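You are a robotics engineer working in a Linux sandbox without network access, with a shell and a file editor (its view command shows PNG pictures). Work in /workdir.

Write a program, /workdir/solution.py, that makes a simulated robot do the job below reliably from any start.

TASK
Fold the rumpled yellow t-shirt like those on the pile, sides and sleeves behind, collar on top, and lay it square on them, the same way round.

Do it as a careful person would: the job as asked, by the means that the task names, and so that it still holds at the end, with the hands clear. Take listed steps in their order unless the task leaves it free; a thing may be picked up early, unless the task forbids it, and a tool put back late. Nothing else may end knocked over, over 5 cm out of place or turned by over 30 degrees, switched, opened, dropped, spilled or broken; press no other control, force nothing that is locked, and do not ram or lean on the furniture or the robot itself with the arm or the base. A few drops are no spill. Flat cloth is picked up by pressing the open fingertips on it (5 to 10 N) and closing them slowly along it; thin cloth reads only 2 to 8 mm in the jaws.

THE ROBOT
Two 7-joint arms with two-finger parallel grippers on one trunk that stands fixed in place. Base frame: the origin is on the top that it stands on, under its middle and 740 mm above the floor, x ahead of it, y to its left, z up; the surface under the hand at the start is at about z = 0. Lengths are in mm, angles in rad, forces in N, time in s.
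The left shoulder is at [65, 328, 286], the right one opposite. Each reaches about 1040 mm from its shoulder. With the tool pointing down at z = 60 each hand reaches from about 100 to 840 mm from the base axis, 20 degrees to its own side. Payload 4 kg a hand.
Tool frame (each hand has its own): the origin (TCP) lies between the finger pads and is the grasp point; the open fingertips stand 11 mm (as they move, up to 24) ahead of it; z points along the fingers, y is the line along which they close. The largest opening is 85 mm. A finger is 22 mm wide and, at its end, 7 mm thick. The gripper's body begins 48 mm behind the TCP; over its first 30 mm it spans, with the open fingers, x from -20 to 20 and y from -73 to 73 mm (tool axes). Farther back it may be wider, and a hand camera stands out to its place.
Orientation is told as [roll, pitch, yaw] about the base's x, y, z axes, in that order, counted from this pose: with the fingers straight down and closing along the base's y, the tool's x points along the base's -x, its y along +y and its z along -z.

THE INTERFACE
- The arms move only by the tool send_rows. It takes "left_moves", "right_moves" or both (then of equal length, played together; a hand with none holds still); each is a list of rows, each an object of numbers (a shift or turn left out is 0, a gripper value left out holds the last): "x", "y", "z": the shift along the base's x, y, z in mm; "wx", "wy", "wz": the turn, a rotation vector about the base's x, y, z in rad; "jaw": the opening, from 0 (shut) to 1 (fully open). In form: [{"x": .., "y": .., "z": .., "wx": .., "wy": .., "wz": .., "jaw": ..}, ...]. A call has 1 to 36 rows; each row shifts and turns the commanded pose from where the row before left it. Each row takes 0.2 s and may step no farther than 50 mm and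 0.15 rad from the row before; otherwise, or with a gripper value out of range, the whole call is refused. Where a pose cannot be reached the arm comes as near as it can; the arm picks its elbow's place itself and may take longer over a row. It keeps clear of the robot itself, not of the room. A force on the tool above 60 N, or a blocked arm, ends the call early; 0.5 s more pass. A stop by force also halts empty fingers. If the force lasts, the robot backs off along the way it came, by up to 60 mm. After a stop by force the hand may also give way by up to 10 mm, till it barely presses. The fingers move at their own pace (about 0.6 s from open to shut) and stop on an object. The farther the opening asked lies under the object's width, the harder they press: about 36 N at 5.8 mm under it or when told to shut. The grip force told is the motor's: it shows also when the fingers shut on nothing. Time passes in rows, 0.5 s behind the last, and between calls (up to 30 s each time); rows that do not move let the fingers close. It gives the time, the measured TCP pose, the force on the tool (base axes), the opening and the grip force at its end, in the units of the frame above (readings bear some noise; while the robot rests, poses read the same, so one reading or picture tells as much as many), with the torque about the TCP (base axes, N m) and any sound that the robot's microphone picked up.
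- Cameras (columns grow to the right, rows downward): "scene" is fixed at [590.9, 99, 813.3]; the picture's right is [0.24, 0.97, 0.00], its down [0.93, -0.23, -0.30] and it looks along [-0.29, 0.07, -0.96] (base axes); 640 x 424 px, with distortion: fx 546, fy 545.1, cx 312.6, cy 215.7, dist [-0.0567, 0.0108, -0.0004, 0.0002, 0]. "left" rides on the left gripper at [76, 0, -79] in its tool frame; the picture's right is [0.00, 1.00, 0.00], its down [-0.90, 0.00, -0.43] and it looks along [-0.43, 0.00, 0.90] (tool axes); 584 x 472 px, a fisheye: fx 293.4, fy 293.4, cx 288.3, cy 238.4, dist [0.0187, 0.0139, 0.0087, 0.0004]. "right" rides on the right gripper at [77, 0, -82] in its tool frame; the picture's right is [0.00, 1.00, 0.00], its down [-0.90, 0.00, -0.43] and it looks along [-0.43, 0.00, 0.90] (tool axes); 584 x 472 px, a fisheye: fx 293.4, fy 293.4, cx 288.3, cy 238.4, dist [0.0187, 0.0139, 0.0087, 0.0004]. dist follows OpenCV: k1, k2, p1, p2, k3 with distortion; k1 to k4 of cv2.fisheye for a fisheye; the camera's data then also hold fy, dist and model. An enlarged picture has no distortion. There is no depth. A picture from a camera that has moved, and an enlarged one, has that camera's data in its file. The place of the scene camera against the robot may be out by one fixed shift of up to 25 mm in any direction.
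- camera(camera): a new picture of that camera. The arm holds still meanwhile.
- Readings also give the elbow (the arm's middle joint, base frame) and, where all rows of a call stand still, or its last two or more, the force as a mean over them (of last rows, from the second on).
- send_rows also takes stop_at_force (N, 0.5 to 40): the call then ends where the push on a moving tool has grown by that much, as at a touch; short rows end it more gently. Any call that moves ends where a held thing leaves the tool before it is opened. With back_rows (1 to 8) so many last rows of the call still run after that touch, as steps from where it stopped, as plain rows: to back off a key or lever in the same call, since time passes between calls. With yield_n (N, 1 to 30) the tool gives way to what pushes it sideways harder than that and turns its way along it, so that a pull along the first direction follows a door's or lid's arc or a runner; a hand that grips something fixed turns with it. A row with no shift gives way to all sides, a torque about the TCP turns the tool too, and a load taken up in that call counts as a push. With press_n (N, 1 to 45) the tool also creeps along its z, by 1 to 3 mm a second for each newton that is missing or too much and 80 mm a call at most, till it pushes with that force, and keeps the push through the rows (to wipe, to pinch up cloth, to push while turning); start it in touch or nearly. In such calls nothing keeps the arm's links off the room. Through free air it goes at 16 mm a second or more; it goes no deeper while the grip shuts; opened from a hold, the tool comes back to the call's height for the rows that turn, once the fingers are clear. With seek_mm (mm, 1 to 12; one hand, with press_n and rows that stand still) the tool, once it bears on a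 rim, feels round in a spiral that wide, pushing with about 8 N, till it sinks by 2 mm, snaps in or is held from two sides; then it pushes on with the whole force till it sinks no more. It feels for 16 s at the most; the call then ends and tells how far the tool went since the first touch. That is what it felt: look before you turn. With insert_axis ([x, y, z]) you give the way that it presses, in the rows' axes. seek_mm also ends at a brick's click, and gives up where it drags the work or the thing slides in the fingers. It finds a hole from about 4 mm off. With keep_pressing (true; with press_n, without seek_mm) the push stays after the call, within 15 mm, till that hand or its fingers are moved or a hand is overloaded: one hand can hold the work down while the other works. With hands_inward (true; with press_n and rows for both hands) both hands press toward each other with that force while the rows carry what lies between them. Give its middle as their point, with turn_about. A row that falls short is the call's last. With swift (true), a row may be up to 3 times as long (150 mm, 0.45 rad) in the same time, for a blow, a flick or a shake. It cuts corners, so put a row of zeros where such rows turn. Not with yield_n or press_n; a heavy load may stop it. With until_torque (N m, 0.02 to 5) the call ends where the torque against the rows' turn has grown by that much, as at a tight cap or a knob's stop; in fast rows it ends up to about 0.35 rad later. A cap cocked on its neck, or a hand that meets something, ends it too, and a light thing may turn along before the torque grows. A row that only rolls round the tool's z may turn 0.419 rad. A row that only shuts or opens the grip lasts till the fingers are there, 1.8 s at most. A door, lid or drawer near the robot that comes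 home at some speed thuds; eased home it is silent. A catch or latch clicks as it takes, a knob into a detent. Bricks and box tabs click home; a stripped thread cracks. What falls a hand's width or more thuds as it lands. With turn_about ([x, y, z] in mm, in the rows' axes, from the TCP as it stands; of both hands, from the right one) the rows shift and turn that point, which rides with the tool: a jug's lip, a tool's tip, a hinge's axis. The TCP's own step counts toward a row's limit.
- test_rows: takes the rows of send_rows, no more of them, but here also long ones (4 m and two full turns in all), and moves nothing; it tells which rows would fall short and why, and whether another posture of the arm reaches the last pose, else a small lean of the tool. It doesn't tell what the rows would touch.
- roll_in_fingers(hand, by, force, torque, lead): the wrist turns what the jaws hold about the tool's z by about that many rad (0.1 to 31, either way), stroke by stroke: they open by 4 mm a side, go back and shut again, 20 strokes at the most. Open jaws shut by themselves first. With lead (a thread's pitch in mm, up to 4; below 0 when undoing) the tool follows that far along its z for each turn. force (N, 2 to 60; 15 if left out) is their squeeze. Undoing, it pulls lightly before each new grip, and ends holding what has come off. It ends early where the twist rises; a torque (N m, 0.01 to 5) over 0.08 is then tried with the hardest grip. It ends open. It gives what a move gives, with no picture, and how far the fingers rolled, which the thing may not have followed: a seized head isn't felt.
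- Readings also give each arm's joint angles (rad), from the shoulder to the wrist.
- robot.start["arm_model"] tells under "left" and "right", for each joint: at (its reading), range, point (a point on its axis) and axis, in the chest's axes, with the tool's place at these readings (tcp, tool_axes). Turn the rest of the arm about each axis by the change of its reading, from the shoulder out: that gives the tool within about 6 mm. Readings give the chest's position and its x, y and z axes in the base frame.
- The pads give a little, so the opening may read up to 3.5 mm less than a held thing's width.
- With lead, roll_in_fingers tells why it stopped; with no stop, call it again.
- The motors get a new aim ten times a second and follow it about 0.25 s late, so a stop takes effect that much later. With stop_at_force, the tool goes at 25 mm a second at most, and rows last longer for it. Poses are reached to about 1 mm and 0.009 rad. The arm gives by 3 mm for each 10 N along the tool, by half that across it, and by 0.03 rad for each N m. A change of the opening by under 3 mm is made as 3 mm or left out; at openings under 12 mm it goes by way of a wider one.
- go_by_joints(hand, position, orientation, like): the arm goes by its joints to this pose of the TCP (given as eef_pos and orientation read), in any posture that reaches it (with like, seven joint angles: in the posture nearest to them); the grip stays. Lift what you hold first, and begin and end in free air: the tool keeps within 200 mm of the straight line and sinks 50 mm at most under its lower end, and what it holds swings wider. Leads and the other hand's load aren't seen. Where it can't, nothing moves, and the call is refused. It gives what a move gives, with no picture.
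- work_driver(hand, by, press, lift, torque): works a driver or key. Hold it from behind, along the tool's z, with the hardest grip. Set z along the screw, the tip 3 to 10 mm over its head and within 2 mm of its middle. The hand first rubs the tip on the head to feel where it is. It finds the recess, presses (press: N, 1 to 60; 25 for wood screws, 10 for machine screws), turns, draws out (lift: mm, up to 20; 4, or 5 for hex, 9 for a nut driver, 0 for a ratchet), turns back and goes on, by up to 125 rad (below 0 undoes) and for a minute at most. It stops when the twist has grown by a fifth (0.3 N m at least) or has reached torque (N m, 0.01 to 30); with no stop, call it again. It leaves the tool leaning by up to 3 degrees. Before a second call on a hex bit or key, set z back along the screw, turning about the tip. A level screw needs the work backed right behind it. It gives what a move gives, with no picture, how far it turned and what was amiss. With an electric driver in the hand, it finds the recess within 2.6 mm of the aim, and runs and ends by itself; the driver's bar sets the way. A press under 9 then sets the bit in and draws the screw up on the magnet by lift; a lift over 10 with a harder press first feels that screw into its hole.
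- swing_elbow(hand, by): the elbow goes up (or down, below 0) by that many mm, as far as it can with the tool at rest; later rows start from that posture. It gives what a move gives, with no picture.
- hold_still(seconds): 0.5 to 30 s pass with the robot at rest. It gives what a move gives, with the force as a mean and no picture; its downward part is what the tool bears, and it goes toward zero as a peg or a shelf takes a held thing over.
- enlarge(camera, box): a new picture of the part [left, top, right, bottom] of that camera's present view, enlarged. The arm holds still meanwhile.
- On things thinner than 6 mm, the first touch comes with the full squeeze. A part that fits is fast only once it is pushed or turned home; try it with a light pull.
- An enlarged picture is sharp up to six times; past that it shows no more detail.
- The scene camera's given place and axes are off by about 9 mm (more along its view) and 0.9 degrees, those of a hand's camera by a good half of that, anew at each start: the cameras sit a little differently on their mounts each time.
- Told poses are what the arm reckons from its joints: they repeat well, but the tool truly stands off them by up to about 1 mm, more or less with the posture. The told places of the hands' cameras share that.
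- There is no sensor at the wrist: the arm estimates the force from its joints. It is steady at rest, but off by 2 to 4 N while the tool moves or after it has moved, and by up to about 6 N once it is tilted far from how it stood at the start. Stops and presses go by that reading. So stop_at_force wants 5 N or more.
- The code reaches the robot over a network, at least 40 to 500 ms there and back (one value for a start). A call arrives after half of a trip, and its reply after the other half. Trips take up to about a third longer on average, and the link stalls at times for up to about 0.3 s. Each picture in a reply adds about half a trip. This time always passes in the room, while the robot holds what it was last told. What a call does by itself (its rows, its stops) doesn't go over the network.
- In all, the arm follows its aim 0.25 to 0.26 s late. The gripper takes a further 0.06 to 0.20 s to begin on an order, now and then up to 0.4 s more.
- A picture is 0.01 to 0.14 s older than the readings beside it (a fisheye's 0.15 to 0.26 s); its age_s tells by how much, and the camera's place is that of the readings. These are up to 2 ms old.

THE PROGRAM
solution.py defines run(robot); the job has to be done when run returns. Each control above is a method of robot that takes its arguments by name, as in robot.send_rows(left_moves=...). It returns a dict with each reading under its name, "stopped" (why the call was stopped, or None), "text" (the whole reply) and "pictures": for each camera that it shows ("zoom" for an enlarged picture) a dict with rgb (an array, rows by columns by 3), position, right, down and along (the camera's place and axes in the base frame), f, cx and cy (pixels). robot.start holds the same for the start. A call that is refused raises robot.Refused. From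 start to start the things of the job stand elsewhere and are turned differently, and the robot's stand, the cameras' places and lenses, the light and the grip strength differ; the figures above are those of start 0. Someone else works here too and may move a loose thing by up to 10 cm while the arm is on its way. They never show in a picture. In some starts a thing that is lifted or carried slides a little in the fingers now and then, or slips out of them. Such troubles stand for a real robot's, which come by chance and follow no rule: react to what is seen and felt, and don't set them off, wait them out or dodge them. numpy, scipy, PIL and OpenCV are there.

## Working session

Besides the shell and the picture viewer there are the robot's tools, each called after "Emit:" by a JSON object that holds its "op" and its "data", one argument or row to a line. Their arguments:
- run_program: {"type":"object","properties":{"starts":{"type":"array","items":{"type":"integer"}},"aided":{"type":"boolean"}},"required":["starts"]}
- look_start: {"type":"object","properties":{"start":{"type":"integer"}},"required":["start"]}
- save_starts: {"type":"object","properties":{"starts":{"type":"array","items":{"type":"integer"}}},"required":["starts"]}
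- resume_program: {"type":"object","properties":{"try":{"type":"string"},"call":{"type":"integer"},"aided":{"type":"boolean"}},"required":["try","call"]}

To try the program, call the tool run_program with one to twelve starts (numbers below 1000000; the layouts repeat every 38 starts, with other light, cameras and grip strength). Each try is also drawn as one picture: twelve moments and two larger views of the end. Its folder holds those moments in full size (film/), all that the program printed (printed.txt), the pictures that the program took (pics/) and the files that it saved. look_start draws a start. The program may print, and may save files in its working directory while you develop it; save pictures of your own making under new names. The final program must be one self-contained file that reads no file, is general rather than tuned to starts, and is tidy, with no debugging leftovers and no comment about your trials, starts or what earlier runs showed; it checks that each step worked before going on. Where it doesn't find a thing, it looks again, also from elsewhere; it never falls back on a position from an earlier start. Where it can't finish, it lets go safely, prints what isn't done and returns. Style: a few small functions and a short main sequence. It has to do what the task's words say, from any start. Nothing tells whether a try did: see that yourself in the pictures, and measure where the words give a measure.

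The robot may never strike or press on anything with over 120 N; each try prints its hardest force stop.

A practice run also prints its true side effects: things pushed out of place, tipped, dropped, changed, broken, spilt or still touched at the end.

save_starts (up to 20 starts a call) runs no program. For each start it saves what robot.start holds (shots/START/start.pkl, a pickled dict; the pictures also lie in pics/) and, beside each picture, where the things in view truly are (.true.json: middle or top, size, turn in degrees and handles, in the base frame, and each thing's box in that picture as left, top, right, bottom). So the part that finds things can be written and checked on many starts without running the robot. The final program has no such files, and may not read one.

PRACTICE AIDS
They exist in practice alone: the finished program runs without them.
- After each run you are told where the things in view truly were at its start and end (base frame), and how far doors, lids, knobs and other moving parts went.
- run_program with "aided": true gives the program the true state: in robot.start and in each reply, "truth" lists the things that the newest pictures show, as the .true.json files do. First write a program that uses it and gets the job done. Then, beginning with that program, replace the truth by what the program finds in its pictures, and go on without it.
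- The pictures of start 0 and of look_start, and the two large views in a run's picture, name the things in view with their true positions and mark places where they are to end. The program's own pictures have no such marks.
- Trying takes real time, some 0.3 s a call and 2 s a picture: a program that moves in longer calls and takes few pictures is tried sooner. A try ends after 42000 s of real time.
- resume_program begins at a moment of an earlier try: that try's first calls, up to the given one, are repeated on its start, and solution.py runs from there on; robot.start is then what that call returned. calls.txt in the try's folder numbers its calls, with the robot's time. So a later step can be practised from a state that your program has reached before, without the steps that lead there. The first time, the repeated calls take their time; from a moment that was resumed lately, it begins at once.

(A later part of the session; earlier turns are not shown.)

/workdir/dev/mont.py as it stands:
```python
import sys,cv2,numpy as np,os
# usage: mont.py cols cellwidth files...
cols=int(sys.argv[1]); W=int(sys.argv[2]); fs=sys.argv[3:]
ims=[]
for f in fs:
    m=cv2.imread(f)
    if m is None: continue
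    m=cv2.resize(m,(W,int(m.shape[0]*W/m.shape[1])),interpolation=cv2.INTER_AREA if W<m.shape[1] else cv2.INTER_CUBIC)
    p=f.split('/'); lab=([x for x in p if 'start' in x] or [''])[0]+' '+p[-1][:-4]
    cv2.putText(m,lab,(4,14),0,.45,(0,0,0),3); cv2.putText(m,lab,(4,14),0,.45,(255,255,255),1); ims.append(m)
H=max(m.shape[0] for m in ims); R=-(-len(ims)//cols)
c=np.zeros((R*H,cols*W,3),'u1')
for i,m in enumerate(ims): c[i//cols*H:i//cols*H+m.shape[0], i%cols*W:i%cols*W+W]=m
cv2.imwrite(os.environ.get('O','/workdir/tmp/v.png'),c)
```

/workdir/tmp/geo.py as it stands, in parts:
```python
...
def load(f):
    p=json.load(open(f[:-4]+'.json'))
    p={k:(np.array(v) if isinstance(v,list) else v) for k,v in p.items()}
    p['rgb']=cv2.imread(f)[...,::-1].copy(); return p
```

```bash
cd /workdir; python3 dev/mont.py 6 300 runs/006_start{1,7,35,36}/d0[3-8]*.png; cut -c1-260 runs/006_start1/log.txt
```

```text
0 {'close': (0.5, 0), 'press': 7, 'lean': 0.0, 'apex': 0.6}
  look[5] t=18.3 r=11 l:[451, 111, 441] F[-1, -1, 2] w85.2 r:[450, -112, 440] F[0, -1, -1] w85.2
  run[5] t=21.9 r=18 l:[390, 328, 400] F[0, -2, 2] w85.2 r:[390, -328, 400] F[1, 1, -1] w85.2
  run[1] t=24.1 r=20 l:[390, 330, 399] F[1, -1, 1] w0.0 r:[389, -329, 400] F[1, 0, 0] w0.0
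  run[1] t=25.8 r=21 l:[390, 330, 399] F[1, -1, 1] w84.9 r:[390, -328, 400] F[0, 1, -1] w84.9
  calibrate[16] t=29.8 r=24 l:[460, 79, 420] F[0, 1, 2] w84.9 r:[389, -328, 400] F[0, 1, -1] w84.9
  calibrate[21] t=35.2 r=28 l:[359, -32, 421] F[1, 1, 2] w84.9 r:[390, -328, 400] F[0, 1, -1] w84.9
  calibrate[8] t=38.8 r=32 l:[390, 330, 399] F[0, -1, 1] w84.9 r:[390, -328, 400] F[0, 1, -1] w84.9
calib left [-6.45, -0.7] [np.float64(30924.0), np.float64(30752.0)]
  calibrate[7] t=41.6 r=34 l:[390, 330, 399] F[0, -1, 1] w84.9 r:[426, -34, 420] F[0, 1, 0] w84.9
  calibrate[21] t=47.0 r=39 l:[390, 330, 399] F[0, -1, 1] w84.9 r:[502, -166, 420] F[0, 0, -1] w84.9
  calibrate[14] t=50.9 r=43 l:[390, 330, 399] F[0, -1, 1] w84.9 r:[389, -330, 401] F[1, 2, -1] w84.9
calib right [-8.59, 7.81] [np.float64(31856.0), np.float64(31836.0)]
  look[10] t=54.6 r=45 l:[532, 431, 440] F[-3, -2, 1] w84.9 r:[478, 137, 428] F[0, 1, 0] w84.9
pile [541.36, 328.31] 180.68 213.07 36.0 -177.61
  look[8] t=59.8 r=53 l:[493, 56, 439] F[1, -2, 0] w84.9 r:[508, -181, 438] F[0, 1, 0] w84.9
tips [[551.68, -179.89], [447.65, 39.03]] [[0.0, -1.0], [-0.44, 0.9]]
  pinch[7] t=62.9 r=58 l:[454, 27, 130] F[0, 0, 2] w46.8 r:[551, -165, 130] F[1, 1, 0] w46.8
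  pinch[3] t=64.9 r=73 l:[453, 25, 29] F[0, -1, 0] w46.8 r:[552, -168, 30] F[0, 1, 0] w46.8
  pinch[4] t=71.8 r=191 l:[455, 23, 29] F[1, -3, 7] w3.9 r:[553, -166, 27] F[0, 2, 7] w3.3
  run[9] t=75.2 r=241 l:[498, 103, 395] F[0, -2, 1] w3.6 r:[498, -204, 396] F[0, 0, 0] w3.3
  run[4] t=79.2 r=290 l:[499, 172, 398] F[0, -5, 2] w3.6 r:[498, -271, 397] F[1, 4, -1] w3.3 stopped in row 3 (right hand): the force on the tool changed by as much as was asked; the commanded pose now lies on the row's line, as far along as the tool got
  lay[15] t=83.1 r=336 l:[330, 160, 32] F[0, -2, 4] w3.3 r:[330, -260, 32] F[1, 3, 0] w3.3
  let_go[4] t=85.8 r=357 l:[330, 160, 160] F[0, -2, 1] w30.3 r:[330, -260, 162] F[0, 0, 0] w30.0
  look[7] t=88.7 r=359 l:[475, 69, 439] F[-2, 1, 1] w85.2 r:[481, -163, 442] F[0, 1, -1] w85.2
hem [[575.51, -167.12], [569.46, 131.29]] 13.46
  pinch[7] t=92.7 r=365 l:[560, 122, 132] F[0, -2, 0] w47.1 r:[566, -158, 129] F[0, 0, 0] w47.1
  pinch[3] t=94.0 r=369 l:[560, 120, 28] F[-1, 0, 1] w47.1 r:[566, -157, 28] F[0, 1, 0] w47.1
  pinch[4] t=98.7 r=424 l:[560, 118, 26] F[-3, -3, 7] w2.7 r:[566, -154, 26] F[-2, 3, 8] w3.3
  run[7] t=100.8 r=446 l:[479, 93, 327] F[-2, -4, 0] w2.7 r:[479, -193, 326] F[0, 4, 0] w3.3
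  lay[21] t=105.9 r=490 l:[660, 91, 32] F[-2, -4, 3] w2.7 r:[659, -192, 32] F[0, 3, 0] w3.3
  let_go[4] t=108.5 r=502 l:[661, 92, 161] F[-2, 0, 4] w30.0 r:[660, -193, 160] F[-2, 0, 1] w30.3
  look[8] t=111.6 r=504 l:[439, 64, 439] F[0, 0, 2] w85.2 r:[447, -160, 440] F[-2, 1, 0] w85.2
hem [[693.24, -182.35], [682.18, 105.46]] 12.65
flat 137340.0 288.02 429.74
side 0 [array([388., 162.]), array([665.,  95.])] [array([397., -80.]), array([668.,   8.])]
  pinch[10] t=116.1 r=510 l:[387, 160, 130] F[0, 0, 1] w47.1 r:[664, 94, 131] F[1, 2, 0] w47.1
  pinch[3] t=118.3 r=517 l:[387, 163, 30] F[-1, 1, 2] w47.1 r:[664, 95, 29] F[-1, 2, 0] w47.1
  pinch[4] t=126.3 r=637 l:[388, 162, 28] F[0, -1, 7] w3.9 r:[667, 95, 26] F[0, -1, 7] w4.8
  fold[10] t=128.6 r=669 l:[393, 7, 97] F[-1, 0, 1] w3.9 r:[665, 30, 50] F[1, 0, 0] w3.6 left hand out of reach, approached as far as the arm can: row 7 (row 7: the arm would meet the other arm; short by 27.0 mm and 0.0 rad)
  let_go[4] t=131.3 r=689 l:[393, 7, 227] F[-2, -2, 0] w29.7 r:[665, 30, 178] F[1, 1, 0] w29.7
  look[9] t=133.8 r=691 l:[437, 66, 440] F[-1, 0, 1] w85.2 r:[443, -161, 440] F[1, 1, -1] w85.2
side 1 [array([ 683., -157.]), array([ 357., -222.])] [array([ 681., -101.]), array([350., -62.])]
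  pinch[10] t=138.4 r=698 l:[684, -158, 132] F[0, -1, 1] w47.1 r:[358, -221, 131] F[1, 1, -1] w47.1
  pinch[3] t=139.9 r=704 l:[684, -157, 30] F[0, 0, 4] w47.1 r:[356, -221, 28] F[0, 2, -1] w47.1
  pinch[4] t=147.0 r=817 l:[684, -158, 29] F[0, -1, 7] w3.3 r:[357, -220, 26] F[-1, 1, 7] w4.8
  fold[6] t=149.7 r=859 l:[681, -101, 32] F[-1, -1, 4] w3.3 r:[349, -64, 33] F[0, 0, 0] w4.8
  let_go[4] t=151.6 r=882 l:[676, -98, 161] F[-2, 1, 1] w29.1 r:[349, -63, 162] F[1, 0, 0] w30.0
  look[9] t=154.9 r=884 l:[439, 65, 440] F[0, -1, 1] w85.2 r:[445, -160, 440] F[-1, 1, -1] w85.2
  strip 20 -78.28 84.18
  strip 100 -87.84 92.5
  strip 200 -86.07 96.34
  strip 300 -82.25 95.98
  strip 360 -81.97 97.7
top 410.93 bot -10.25
  pinch[13] t=160.1 r=892 l:[678, 24, 131] F[1, -2, 1] w47.1 r:[683, -100, 131] F[-1, 0, -1] w47.1
  pinch[3] t=161.5 r=900 l:[677, 25, 29] F[0, -1, 2] w47.1 r:[682, -101, 29] F[-2, 1, 0] w47.1
  pinch[4] t=168.3 r=1014 l:[679, 26, 28] F[-2, 1, 7] w5.1 r:[684, -99, 28] F[-1, 0, 7] w5.7
  fold[16] t=172.2 r=1070 l:[294, 11, 39] F[-1, 0, 1] w5.1 r:[299, -116, 40] F[0, 1, 0] w5.7
  let_go[4] t=175.0 r=1098 l:[296, 11, 169] F[0, -2, 0] w30.0 r:[300, -116, 168] F[0, 1, 0] w29.7
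  look[14] t=178.6 r=1101 l:[360, 60, 440] F[-1, 0, -1] w85.2 r:[360, -159, 440] F[0, 1, -1] w85.2
pack -89.27 94.02 203.64 422.52
  run[6] t=182.3 r=1108 l:[391, 329, 401] F[-1, -3, 2] w85.2 r:[390, -330, 400] F[-1, 0, -1] w85.2
  pinch[12] t=186.4 r=1111 l:[284, -50, 134] F[0, -1, 1] w64.5 r:[390, -330, 400] F[-1, 0, -1] w85.2
  pinch[3] t=187.8 r=1116 l:[285, -51, 34] F[0, 0, 2] w64.5 r:[390, -331, 400] F[-1, 0, -1] w85.2
  pinch[4] t=190.5 r=1146 l:[286, -51, 30] F[1, -1, 7] w3.3 r:[390, -330, 400] F[-1, 0, -1] w85.2
  run[13] t=194.6 r=1189 l:[434, -46, 293] F[0, 0, 0] w3.3 r:[250, -329, 250] F[0, 1, 1] w85.2
  run[22] t=200.4 r=1260 l:[644, 332, 296] F[0, -2, 0] w3.3 r:[250, -329, 250] F[0, 1, 1] w85.2
  run[8] t=203.8 r=1307 l:[454, 324, 71] F[1, -3, 3] w3.3 r:[250, -329, 250] F[0, 1, 1] w85.2
  let_go[4] t=205.8 r=1333 l:[435, 324, 197] F[-2, -1, -1] w34.5 r:[250, -329, 250] F[0, 1, 1] w85.2
  look[16] t=210.7 r=1340 l:[524, 434, 439] F[0, -2, 0] w85.2 r:[473, 138, 428] F[-1, 0, 0] w85.2
end -97.26 188.33 -104.68 91.74
```

View /workdir/tmp/v.png

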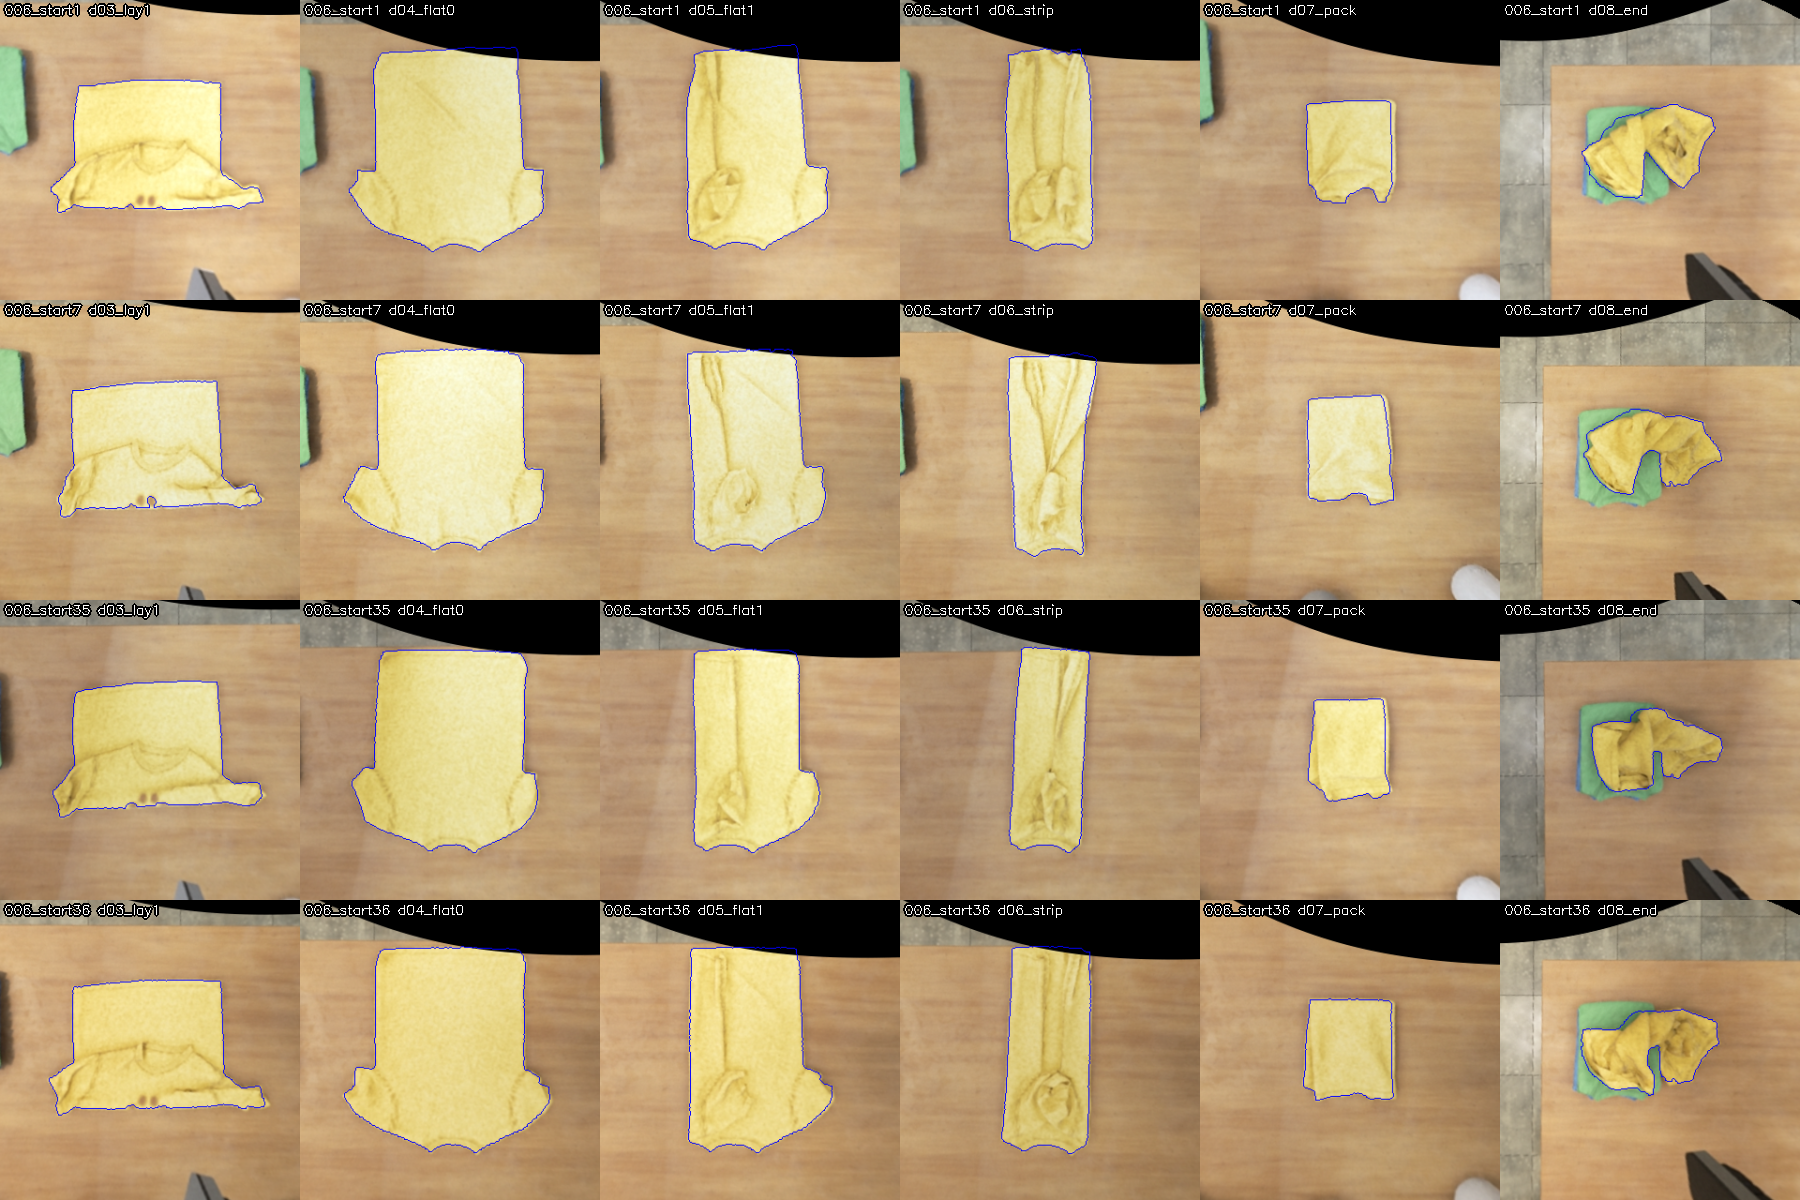

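```bash
cd /workdir; python3 dev/mont.py 4 400 runs/006_start{9,17,30,4}/d0[3-4]*.png; for s in 7 35 36; do echo == $s; grep -A60 '^hem' runs/006_start$s/log.txt | grep -v 'look\[\|let_go\|pinch\[[0-9][0-9]\]' | cut -c1-250 | tail -32; done; cat runs/006_start36/printed.txt | head -40
```

```text
== 7
  pinch[7] t=90.8 r=313 l:[554, 131, 130] F[0, 0, 0] w47.3 r:[572, -154, 130] F[-1, -1, -1] w46.9
  pinch[3] t=92.3 r=317 l:[554, 131, 29] F[0, 0, 2] w47.3 r:[572, -155, 28] F[0, -1, -2] w46.9
  pinch[3] t=94.7 r=342 l:[554, 130, 26] F[-1, -1, 8] w2.9 r:[573, -153, 26] F[-2, 1, 7] w4.0
  run[7] t=96.9 r=370 l:[479, 95, 326] F[0, -2, -1] w2.9 r:[479, -197, 326] F[-2, -2, -1] w4.0
  lay[21] t=102.0 r=426 l:[659, 95, 33] F[0, -2, 0] w2.9 r:[659, -196, 32] F[-2, -1, 0] w4.0
hem [[668.46, -205.27], [671.9, 97.36]] 13.62
flat 137584.0 302.65 412.45
side 0 [array([363., 156.]), array([654.,  88.])] [array([360., -77.]), array([653., -15.])]
  pinch[3] t=115.1 r=455 l:[362, 156, 30] F[-1, -1, 2] w46.9 r:[654, 89, 29] F[-2, -2, -2] w47.3
  pinch[3] t=117.6 r=480 l:[363, 155, 26] F[-2, 0, 9] w3.3 r:[656, 90, 26] F[-1, -3, 7] w2.9
  fold[12] t=121.6 r=522 l:[360, -76, 34] F[0, 0, 1] w3.3 r:[652, -16, 29] F[-2, -1, 3] w2.4
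side 1 [array([ 673., -170.]), array([ 353., -234.])] [array([ 674., -118.]), array([355., -47.])]
  pinch[3] t=133.9 r=578 l:[672, -170, 29] F[-1, 0, 2] w47.3 r:[353, -234, 29] F[0, -2, 1] w46.9
  pinch[3] t=136.1 r=607 l:[675, -171, 28] F[-1, 2, 7] w2.4 r:[353, -233, 26] F[-1, -1, 6] w3.5
  fold[7] t=138.3 r=640 l:[672, -118, 32] F[-1, 0, 2] w2.4 r:[354, -46, 33] F[0, -3, 2] w3.5
  strip 20 -110.08 74.03
  strip 100 -93.13 72.99
  strip 200 -88.25 69.63
  strip 300 -83.52 60.48
  strip 360 -86.18 57.91
top 403.74 bot -30.57
  pinch[3] t=150.9 r=687 l:[679, 2, 28] F[-1, 0, 1] w47.3 r:[682, -144, 30] F[-1, -2, -1] w46.9
  pinch[3] t=153.9 r=728 l:[680, 1, 28] F[-2, 1, 7] w4.4 r:[683, -143, 27] F[-2, -1, 8] w3.5
  fold[20] t=158.7 r=805 l:[288, 7, 39] F[1, -1, 3] w4.4 r:[287, -141, 38] F[-2, 0, 0] w3.5
pack -108.78 77.02 197.36 431.47
  run[6] t=169.1 r=846 l:[391, 329, 401] F[0, 0, 0] w85.1 r:[390, -330, 400] F[0, 0, 0] w84.7
  pinch[3] t=175.4 r=857 l:[265, -66, 33] F[-1, 0, 1] w64.0 r:[390, -330, 400] F[0, 0, 0] w84.7
  pinch[3] t=177.7 r=885 l:[265, -66, 27] F[-1, 1, 8] w2.4 r:[390, -330, 400] F[0, 0, 0] w84.7
  run[13] t=181.9 r=939 l:[416, -67, 296] F[0, 0, -1] w2.4 r:[251, -330, 250] F[-1, -4, -2] w84.7
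  run[22] t=188.0 r=1015 l:[658, 327, 299] F[0, -2, -1] w2.4 r:[251, -330, 250] F[-1, -4, -2] w84.7
  run[8] t=191.8 r=1073 l:[461, 324, 68] F[1, 2, 1] w2.4 r:[251, -330, 250] F[-1, -5, -2] w84.7
end -78.11 215.53 -100.13 81.62
== 35
  pinch[7] t=96.8 r=374 l:[545, 120, 131] F[1, 0, 1] w47.2 r:[564, -158, 131] F[0, 0, 0] w46.8
  pinch[3] t=98.5 r=379 l:[545, 120, 28] F[0, 0, 1] w47.2 r:[565, -158, 28] F[0, 0, 0] w46.8
  pinch[5] t=102.1 r=415 l:[546, 118, 26] F[-2, -2, 6] w2.3 r:[565, -155, 26] F[-2, 2, 8] w3.1
  run[7] t=104.4 r=440 l:[478, 93, 328] F[-1, -4, 1] w2.3 r:[479, -193, 325] F[1, 4, -1] w3.1
  lay[21] t=109.5 r=485 l:[659, 90, 32] F[0, -2, 3] w2.3 r:[660, -192, 33] F[-2, 2, 0] w3.1
hem [[678.53, -200.69], [683.44, 92.97]] 14.02
flat 136436.0 293.69 424.01
side 0 [array([398., 148.]), array([665.,  83.])] [array([395., -68.]), array([664., -13.])]
  pinch[3] t=123.2 r=515 l:[399, 147, 29] F[-1, 2, -1] w46.8 r:[666, 84, 30] F[0, 0, -1] w47.2
  pinch[5] t=131.3 r=642 l:[399, 146, 28] F[1, -1, 8] w5.9 r:[668, 85, 26] F[0, -1, 8] w3.1
  fold[12] t=135.3 r=702 l:[394, -33, 97] F[2, 1, 1] w3.5 r:[662, -8, 49] F[0, -1, 0] w3.1 left hand out of reach, approached as far as the arm can: row 10 (row 10: the arm would meet the other arm; short by 26.0 mm and 0.0 rad)
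side 1 [array([ 669., -174.]), array([ 367., -220.])] [array([ 670., -111.]), array([370., -55.])]
  pinch[3] t=148.4 r=760 l:[669, -174, 29] F[-1, 1, 4] w47.2 r:[368, -220, 29] F[0, 0, 1] w47.2
  pinch[5] t=156.5 r=881 l:[670, -176, 28] F[-1, 1, 7] w3.9 r:[368, -219, 27] F[0, 1, 7] w3.5
  fold[6] t=158.5 r=914 l:[670, -110, 34] F[0, -2, 5] w2.3 r:[370, -54, 36] F[-1, -2, 6] w3.5
  strip 20 -90.56 57.38
  strip 100 -85.88 62.27
  strip 200 -83.53 66.61
  strip 300 -80.86 68.88
  strip 360 -80.23 71.94
top 399.44 bot -22.39
  pinch[3] t=171.1 r=971 l:[690, -16, 28] F[-2, -1, 1] w47.2 r:[685, -124, 29] F[0, 1, 1] w47.2
  pinch[5] t=175.2 r=1028 l:[691, -18, 28] F[-2, 0, 7] w4.3 r:[686, -124, 29] F[-1, 1, 7] w3.9
  fold[20] t=182.0 r=1131 l:[304, -9, 40] F[2, -2, 4] w3.9 r:[302, -119, 39] F[-1, 1, 2] w3.9
pack -92.51 82.13 187.94 407.48
  run[6] t=191.7 r=1165 l:[389, 330, 400] F[-1, -1, 3] w85.0 r:[390, -330, 399] F[0, 0, 0] w85.0
  pinch[3] t=196.5 r=1173 l:[299, -52, 33] F[0, -1, 3] w64.4 r:[390, -330, 399] F[0, 0, 0] w85.0
  pinch[5] t=204.9 r=1282 l:[300, -53, 30] F[2, -1, 8] w6.6 r:[390, -330, 399] F[0, 0, 0] w85.0
  run[13] t=208.5 r=1329 l:[449, -54, 282] F[1, 1, 1] w6.2 r:[250, -330, 250] F[1, 2, 1] w85.0
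  run[22] t=214.8 r=1411 l:[595, 377, 285] F[1, 0, 1] w5.9 r:[250, -330, 250] F[0, 2, 1] w85.0
  run[8] t=218.8 r=1469 l:[414, 374, 71] F[4, 1, 9] w6.6 r:[250, -330, 250] F[0, 2, 1] w85.0
end -65.99 212.93 -92.0 84.3
== 36
  pinch[7] t=86.8 r=272 l:[556, 131, 129] F[1, 1, 0] w46.8 r:[567, -161, 130] F[1, -1, 1] w46.8
  pinch[3] t=88.2 r=277 l:[554, 130, 29] F[3, 2, 2] w46.8 r:[567, -160, 29] F[2, -2, 0] w46.8
  pinch[4] t=95.2 r=350 l:[556, 128, 26] F[1, -1, 7] w3.9 r:[567, -157, 26] F[0, 2, 7] w3.9
  run[7] t=97.5 r=376 l:[479, 99, 325] F[3, 0, 0] w3.9 r:[479, -199, 327] F[1, 3, 0] w3.9
  lay[21] t=102.6 r=425 l:[659, 97, 32] F[2, -1, 1] w3.9 r:[660, -198, 30] F[-1, -1, -1] w3.9
hem [[674.66, -202.83], [674.59, 91.68]] 14.61
flat 141880.0 294.51 430.5
side 0 [array([362., 157.]), array([655.,  83.])] [array([362., -89.]), array([655., -15.])]
  pinch[3] t=114.7 r=449 l:[361, 157, 30] F[2, 0, 0] w47.1 r:[655, 83, 29] F[2, -1, 0] w47.1
  pinch[4] t=121.8 r=517 l:[362, 156, 27] F[0, -2, 7] w5.1 r:[657, 83, 26] F[0, -3, 7] w5.7
  fold[10] t=125.3 r=572 l:[360, -87, 33] F[2, 1, 0] w2.7 r:[653, -15, 29] F[0, -1, 0] w4.5
side 1 [array([ 665., -179.]), array([ 369., -253.])] [array([ 665., -111.]), array([369., -38.])]
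  pinch[3] t=136.4 r=609 l:[665, -179, 30] F[2, 0, -1] w47.1 r:[368, -254, 29] F[1, -1, 0] w47.1
  pinch[4] t=143.5 r=698 l:[668, -182, 28] F[2, 1, 7] w4.5 r:[369, -253, 27] F[1, -1, 5] w3.9
  fold[8] t=146.6 r=748 l:[664, -110, 31] F[2, 1, 1] w4.5 r:[367, -39, 33] F[2, -3, 1] w3.9
  strip 20 -91.36 73.58
  strip 100 -94.27 77.59
  strip 200 -92.38 81.62
  strip 300 -90.36 87.65
  strip 360 -88.34 92.54
top 404.41 bot -21.38
  pinch[3] t=159.6 r=811 l:[681, -1, 29] F[3, 0, 0] w47.1 r:[679, -128, 31] F[2, -2, 1] w47.1
  pinch[4] t=166.7 r=914 l:[683, -3, 28] F[2, 1, 8] w6.9 r:[681, -128, 28] F[-2, -2, 7] w6.0
  fold[16] t=171.4 r=980 l:[291, -2, 37] F[3, 2, -1] w3.3 r:[290, -128, 40] F[1, -2, 2] w5.7
pack -96.2 95.66 188.89 404.55
  run[6] t=180.6 r=1016 l:[390, 329, 399] F[2, -1, -1] w85.2 r:[390, -329, 401] F[1, -1, 1] w85.2
  pinch[3] t=186.6 r=1034 l:[302, -56, 33] F[3, 1, 2] w64.5 r:[390, -329, 401] F[1, -1, 1] w85.2
  pinch[4] t=193.7 r=1147 l:[302, -57, 30] F[3, 0, 7] w6.3 r:[390, -329, 401] F[1, -1, 1] w85.2
  run[13] t=198.8 r=1203 l:[451, -55, 276] F[3, 1, 0] w6.0 r:[250, -331, 249] F[-1, -2, 1] w85.2
  run[22] t=204.5 r=1277 l:[588, 378, 279] F[1, -2, -1] w4.8 r:[250, -331, 249] F[-1, -2, 1] w85.2
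  run[9] t=208.3 r=1337 l:[416, 374, 74] F[6, 0, 5] w4.8 r:[250, -331, 249] F[-1, -2, 1] w85.2
end -83.77 210.17 -87.48 94.32
```

View /workdir/tmp/v.png

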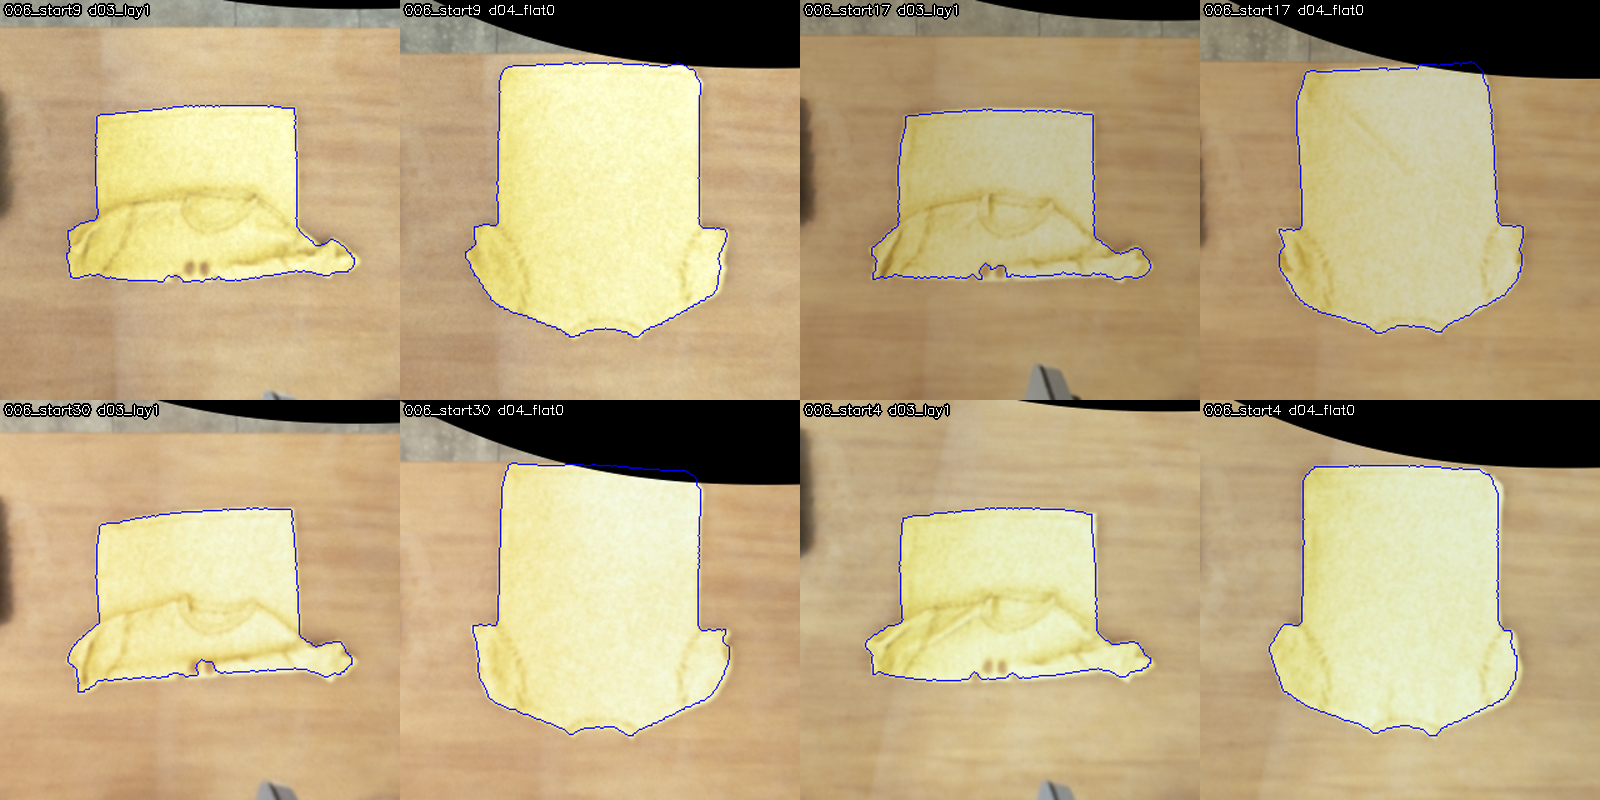

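View /workdir/runs/006_start36/film.png

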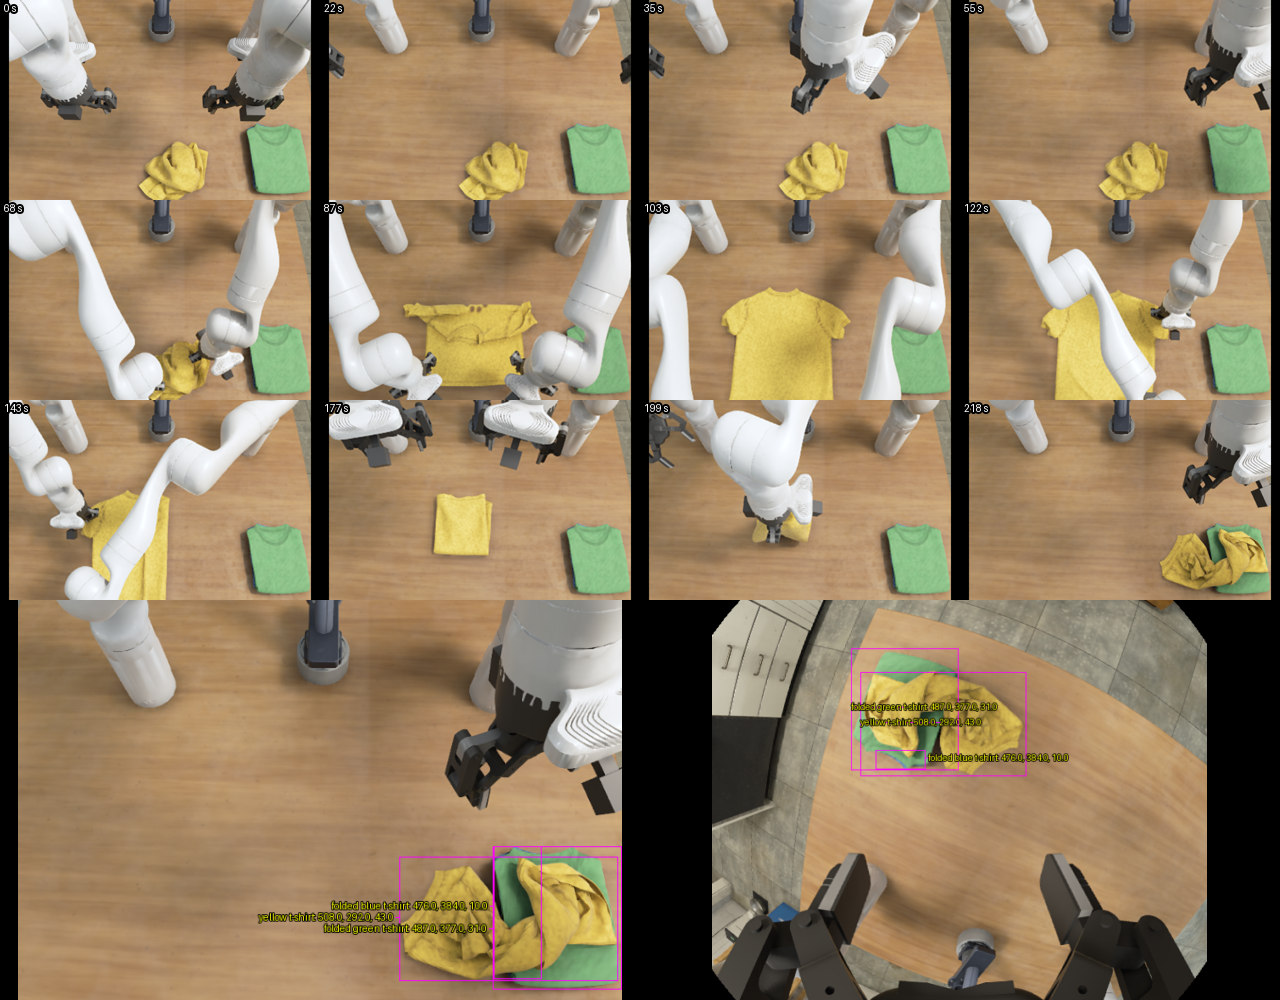

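```bash
cd /workdir; cat shots/1/pics/000_scene.true.json | python3 -c "
import json,sys
d=json.load(sys.stdin); print(json.dumps(d)[:2500])"; python3 - <<'E'
import json,glob,numpy as np
for s in range(38):
    out={}
    for f in glob.glob(f'/workdir/shots/{s}/pics/*.true.json'):
        d=json.load(open(f))
        for t in (d if isinstance(d,list) else d.get('things',[])):
            out[t['name']]=t
    print(s,{k[:14]:(v.get('middle'),v.get('turn_deg',v.get('turn'))) for k,v in out.items() if 'blue' not in k})
E
```

```text
{"time_s": 0.0, "things": [{"name": "yellow t-shirt", "centre": [508.0, -63.0, 32.0], "corners": [[547.0, -184.0, 8.0], [604.0, -114.0, 2.0], [444.0, 41.0, 3.0], [411.0, -5.0, 4.0]], "top_z": 111.0, "own_corners": [[428.0, -61.0, 1.0], [501.0, -59.0, 1.0], [550.0, -165.0, 1.0], [459.0, 18.0, 1.0]], "lies_open": 0.21, "neck": [590.0, -92.0, 5.0], "box": [268, 155, 407, 279]}, {"name": "folded green t-shirt", "centre": [537.0, 327.0, 31.0], "size": [189.0, 229.0, 21.0], "yaw": 91.0, "tilt": 0, "foot_top_z": [21.0, 42.0], "box": [26, 151, 141, 280]}, {"name": "folded blue t-shirt", "centre": [526.0, 334.0, 10.0], "size": [189.0, 229.0, 21.0], "yaw": 89.0, "tilt": 0, "foot_top_z": [-2.0, 22.0], "box": [26, 265, 115, 285]}]}
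0 {'yellow t-shirt': (None, None), 'folded green t': (None, None)}
1 {'yellow t-shirt': (None, None), 'folded green t': (None, None)}
2 {'yellow t-shirt': (None, None), 'folded green t': (None, None)}
3 {'yellow t-shirt': (None, None)}
4 {'yellow t-shirt': (None, None), 'folded green t': (None, None)}
5 {'yellow t-shirt': (None, None), 'folded green t': (None, None)}
6 {'yellow t-shirt': (None, None), 'folded green t': (None, None)}
7 {'yellow t-shirt': (None, None), 'folded green t': (None, None)}
8 {'yellow t-shirt': (None, None), 'folded green t': (None, None)}
9 {'yellow t-shirt': (None, None), 'folded green t': (None, None)}
10 {'yellow t-shirt': (None, None)}
11 {'yellow t-shirt': (None, None), 'folded green t': (None, None)}
12 {'yellow t-shirt': (None, None)}
13 {'yellow t-shirt': (None, None)}
14 {'yellow t-shirt': (None, None), 'folded green t': (None, None)}
15 {'yellow t-shirt': (None, None), 'folded green t': (None, None)}
16 {'yellow t-shirt': (None, None), 'folded green t': (None, None)}
17 {'yellow t-shirt': (None, None), 'folded green t': (None, None)}
18 {'yellow t-shirt': (None, None), 'folded green t': (None, None)}
19 {'yellow t-shirt': (None, None), 'folded green t': (None, None)}
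20 {'yellow t-shirt': (None, None), 'folded green t': (None, None)}
21 {'yellow t-shirt': (None, None), 'folded green t': (None, None)}
22 {'yellow t-shirt': (None, None)}
23 {'yellow t-shirt': (None, None), 'folded green t': (None, None)}
24 {'yellow t-shirt': (None, None)}
25 {'yellow t-shirt': (None, None), 'folded green t': (None, None)}
26 {'yellow t-shirt': (None, None), 'folded green t': (None, None)}
27 {'yellow t-shirt': (None, None), 'folded green t': (None, None)}
28 {'yellow t-shirt': (None, None), 'folded green t': (None, None)}
29 {'yellow t-shirt': (None, None), 'folded green t': (None, None)}
30 {'yellow t-shirt': (None, None), 'folded green t': (None, None)}
31 {'yellow t-shirt': (None, None), 'folded green t': (None, None)}
32 {'yellow t-shirt': (None, None), 'folded green t': (None, None)}
33 {'yellow t-shirt': (None, None), 'folded green t': (None, None)}
34 {'yellow t-shirt': (None, None), 'folded green t': (None, None)}
35 {'yellow t-shirt': (None, None), 'folded green t': (None, None)}
36 {'yellow t-shirt': (None, None), 'folded green t': (None, None)}
37 {'yellow t-shirt': (None, None), 'folded green t': (None, None)}
```

```bash
cd /workdir; python3 - <<'E'
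import json,glob,numpy as np,pickle
L={}
for s in range(38):
    out={}
    for f in glob.glob(f'/workdir/shots/{s}/pics/*.true.json'):
        for t in json.load(open(f))['things']: out[t['name']]=t
    y=out['yellow t-shirt']; g=out.get('folded green t-shirt')
    oc=np.array(y['own_corners'])[:,:2]; d=oc[3]-oc[2]
    yaw=91+np.degrees(np.arctan2(d[1],d[0]))-116.4
    if g: c=np.array(g['centre'][:2]); yw=g['yaw']
    else:
        yw=round((yaw-1)/45)*45+1; r=np.radians(yw-91); R=np.array([[np.cos(r),-np.sin(r)],[np.sin(r),np.cos(r)]])
        c=np.array(y['centre'][:2])+R@np.array([29,390])
    L[s]=dict(pile=c,yaw=round((yaw-1)/45)*45+1,heap=np.array(y['centre'][:2]),tips=np.array(y['corners'])[[0,2],:2])
    print(s,c.round(),yw,round(yaw),y['centre'][:2], '' if g else 'est')
pickle.dump(L,open('/workdir/tmp/layouts.pkl','wb'))
E
```

```text
0 [290. 399.] 136.0 132 [493.0, 134.0] 
1 [537. 327.] 91.0 91 [508.0, -63.0] 
2 [540. 276.] 46.0 68 [310.0, 95.0] 
3 [831. 181.] 46 39 [535.0, -74.0] est
4 [587. 376.] 91.0 103 [553.0, 59.0] 
5 [540. 346.] 46.0 52 [294.0, 77.0] 
6 [290. 398.] 136.0 120 [496.0, 169.0] 
7 [537. 326.] 91.0 108 [540.0, -66.0] 
8 [387. 377.] 91.0 96 [415.0, -3.0] 
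9 [487. 377.] 91.0 104 [413.0, 35.0] 
10 [918. 261.] 46 39 [622.0, 6.0] est
11 [287. 377.] 91.0 90 [329.0, 83.0] 
12 [864. 252.] 46 52 [568.0, -3.0] est
13 [837.  68.] 46 24 [541.0, -187.0] est
14 [681. 276.] 46.0 57 [424.0, 80.0] 
15 [290. 399.] 136.0 138 [542.0, 86.0] 
16 [387. 377.] 91.0 72 [430.0, 25.0] 
17 [487. 377.] 91.0 71 [461.0, -48.0] 
18 [469. 276.] 46.0 74 [205.0, 72.0] 
19 [290. 399.] 136.0 141 [552.0, 159.0] 
20 [540. 205.] 46.0 58 [300.0, -59.0] 
21 [681. 417.] 46.0 39 [405.0, 216.0] 
22 [524. 456.] 91 72 [495.0, 66.0] est
23 [287. 377.] 91.0 80 [334.0, 66.0] 
24 [898.  93.] 46 27 [602.0, -162.0] est
25 [681. 276.] 46.0 42 [460.0, -14.0] 
26 [387. 377.] 91.0 102 [336.0, 84.0] 
27 [681. 205.] 46.0 34 [407.0, -65.0] 
28 [255. 434.] 136.0 -196 [451.0, 190.0] 
29 [437. 327.] 91.0 88 [464.0, -79.0] 
30 [487. 377.] 91.0 102 [526.0, 23.0] 
31 [587. 376.] 91.0 101 [617.0, 82.0] 
32 [337. 427.] 91.0 96 [378.0, 104.0] 
33 [290. 399.] 136.0 148 [562.0, 201.0] 
34 [587. 476.] 91.0 107 [544.0, 157.0] 
35 [487. 377.] 91.0 85 [512.0, 51.0] 
36 [487. 377.] 91.0 93 [537.0, 57.0] 
37 [611. 346.] 46.0 28 [331.0, 132.0] 
```

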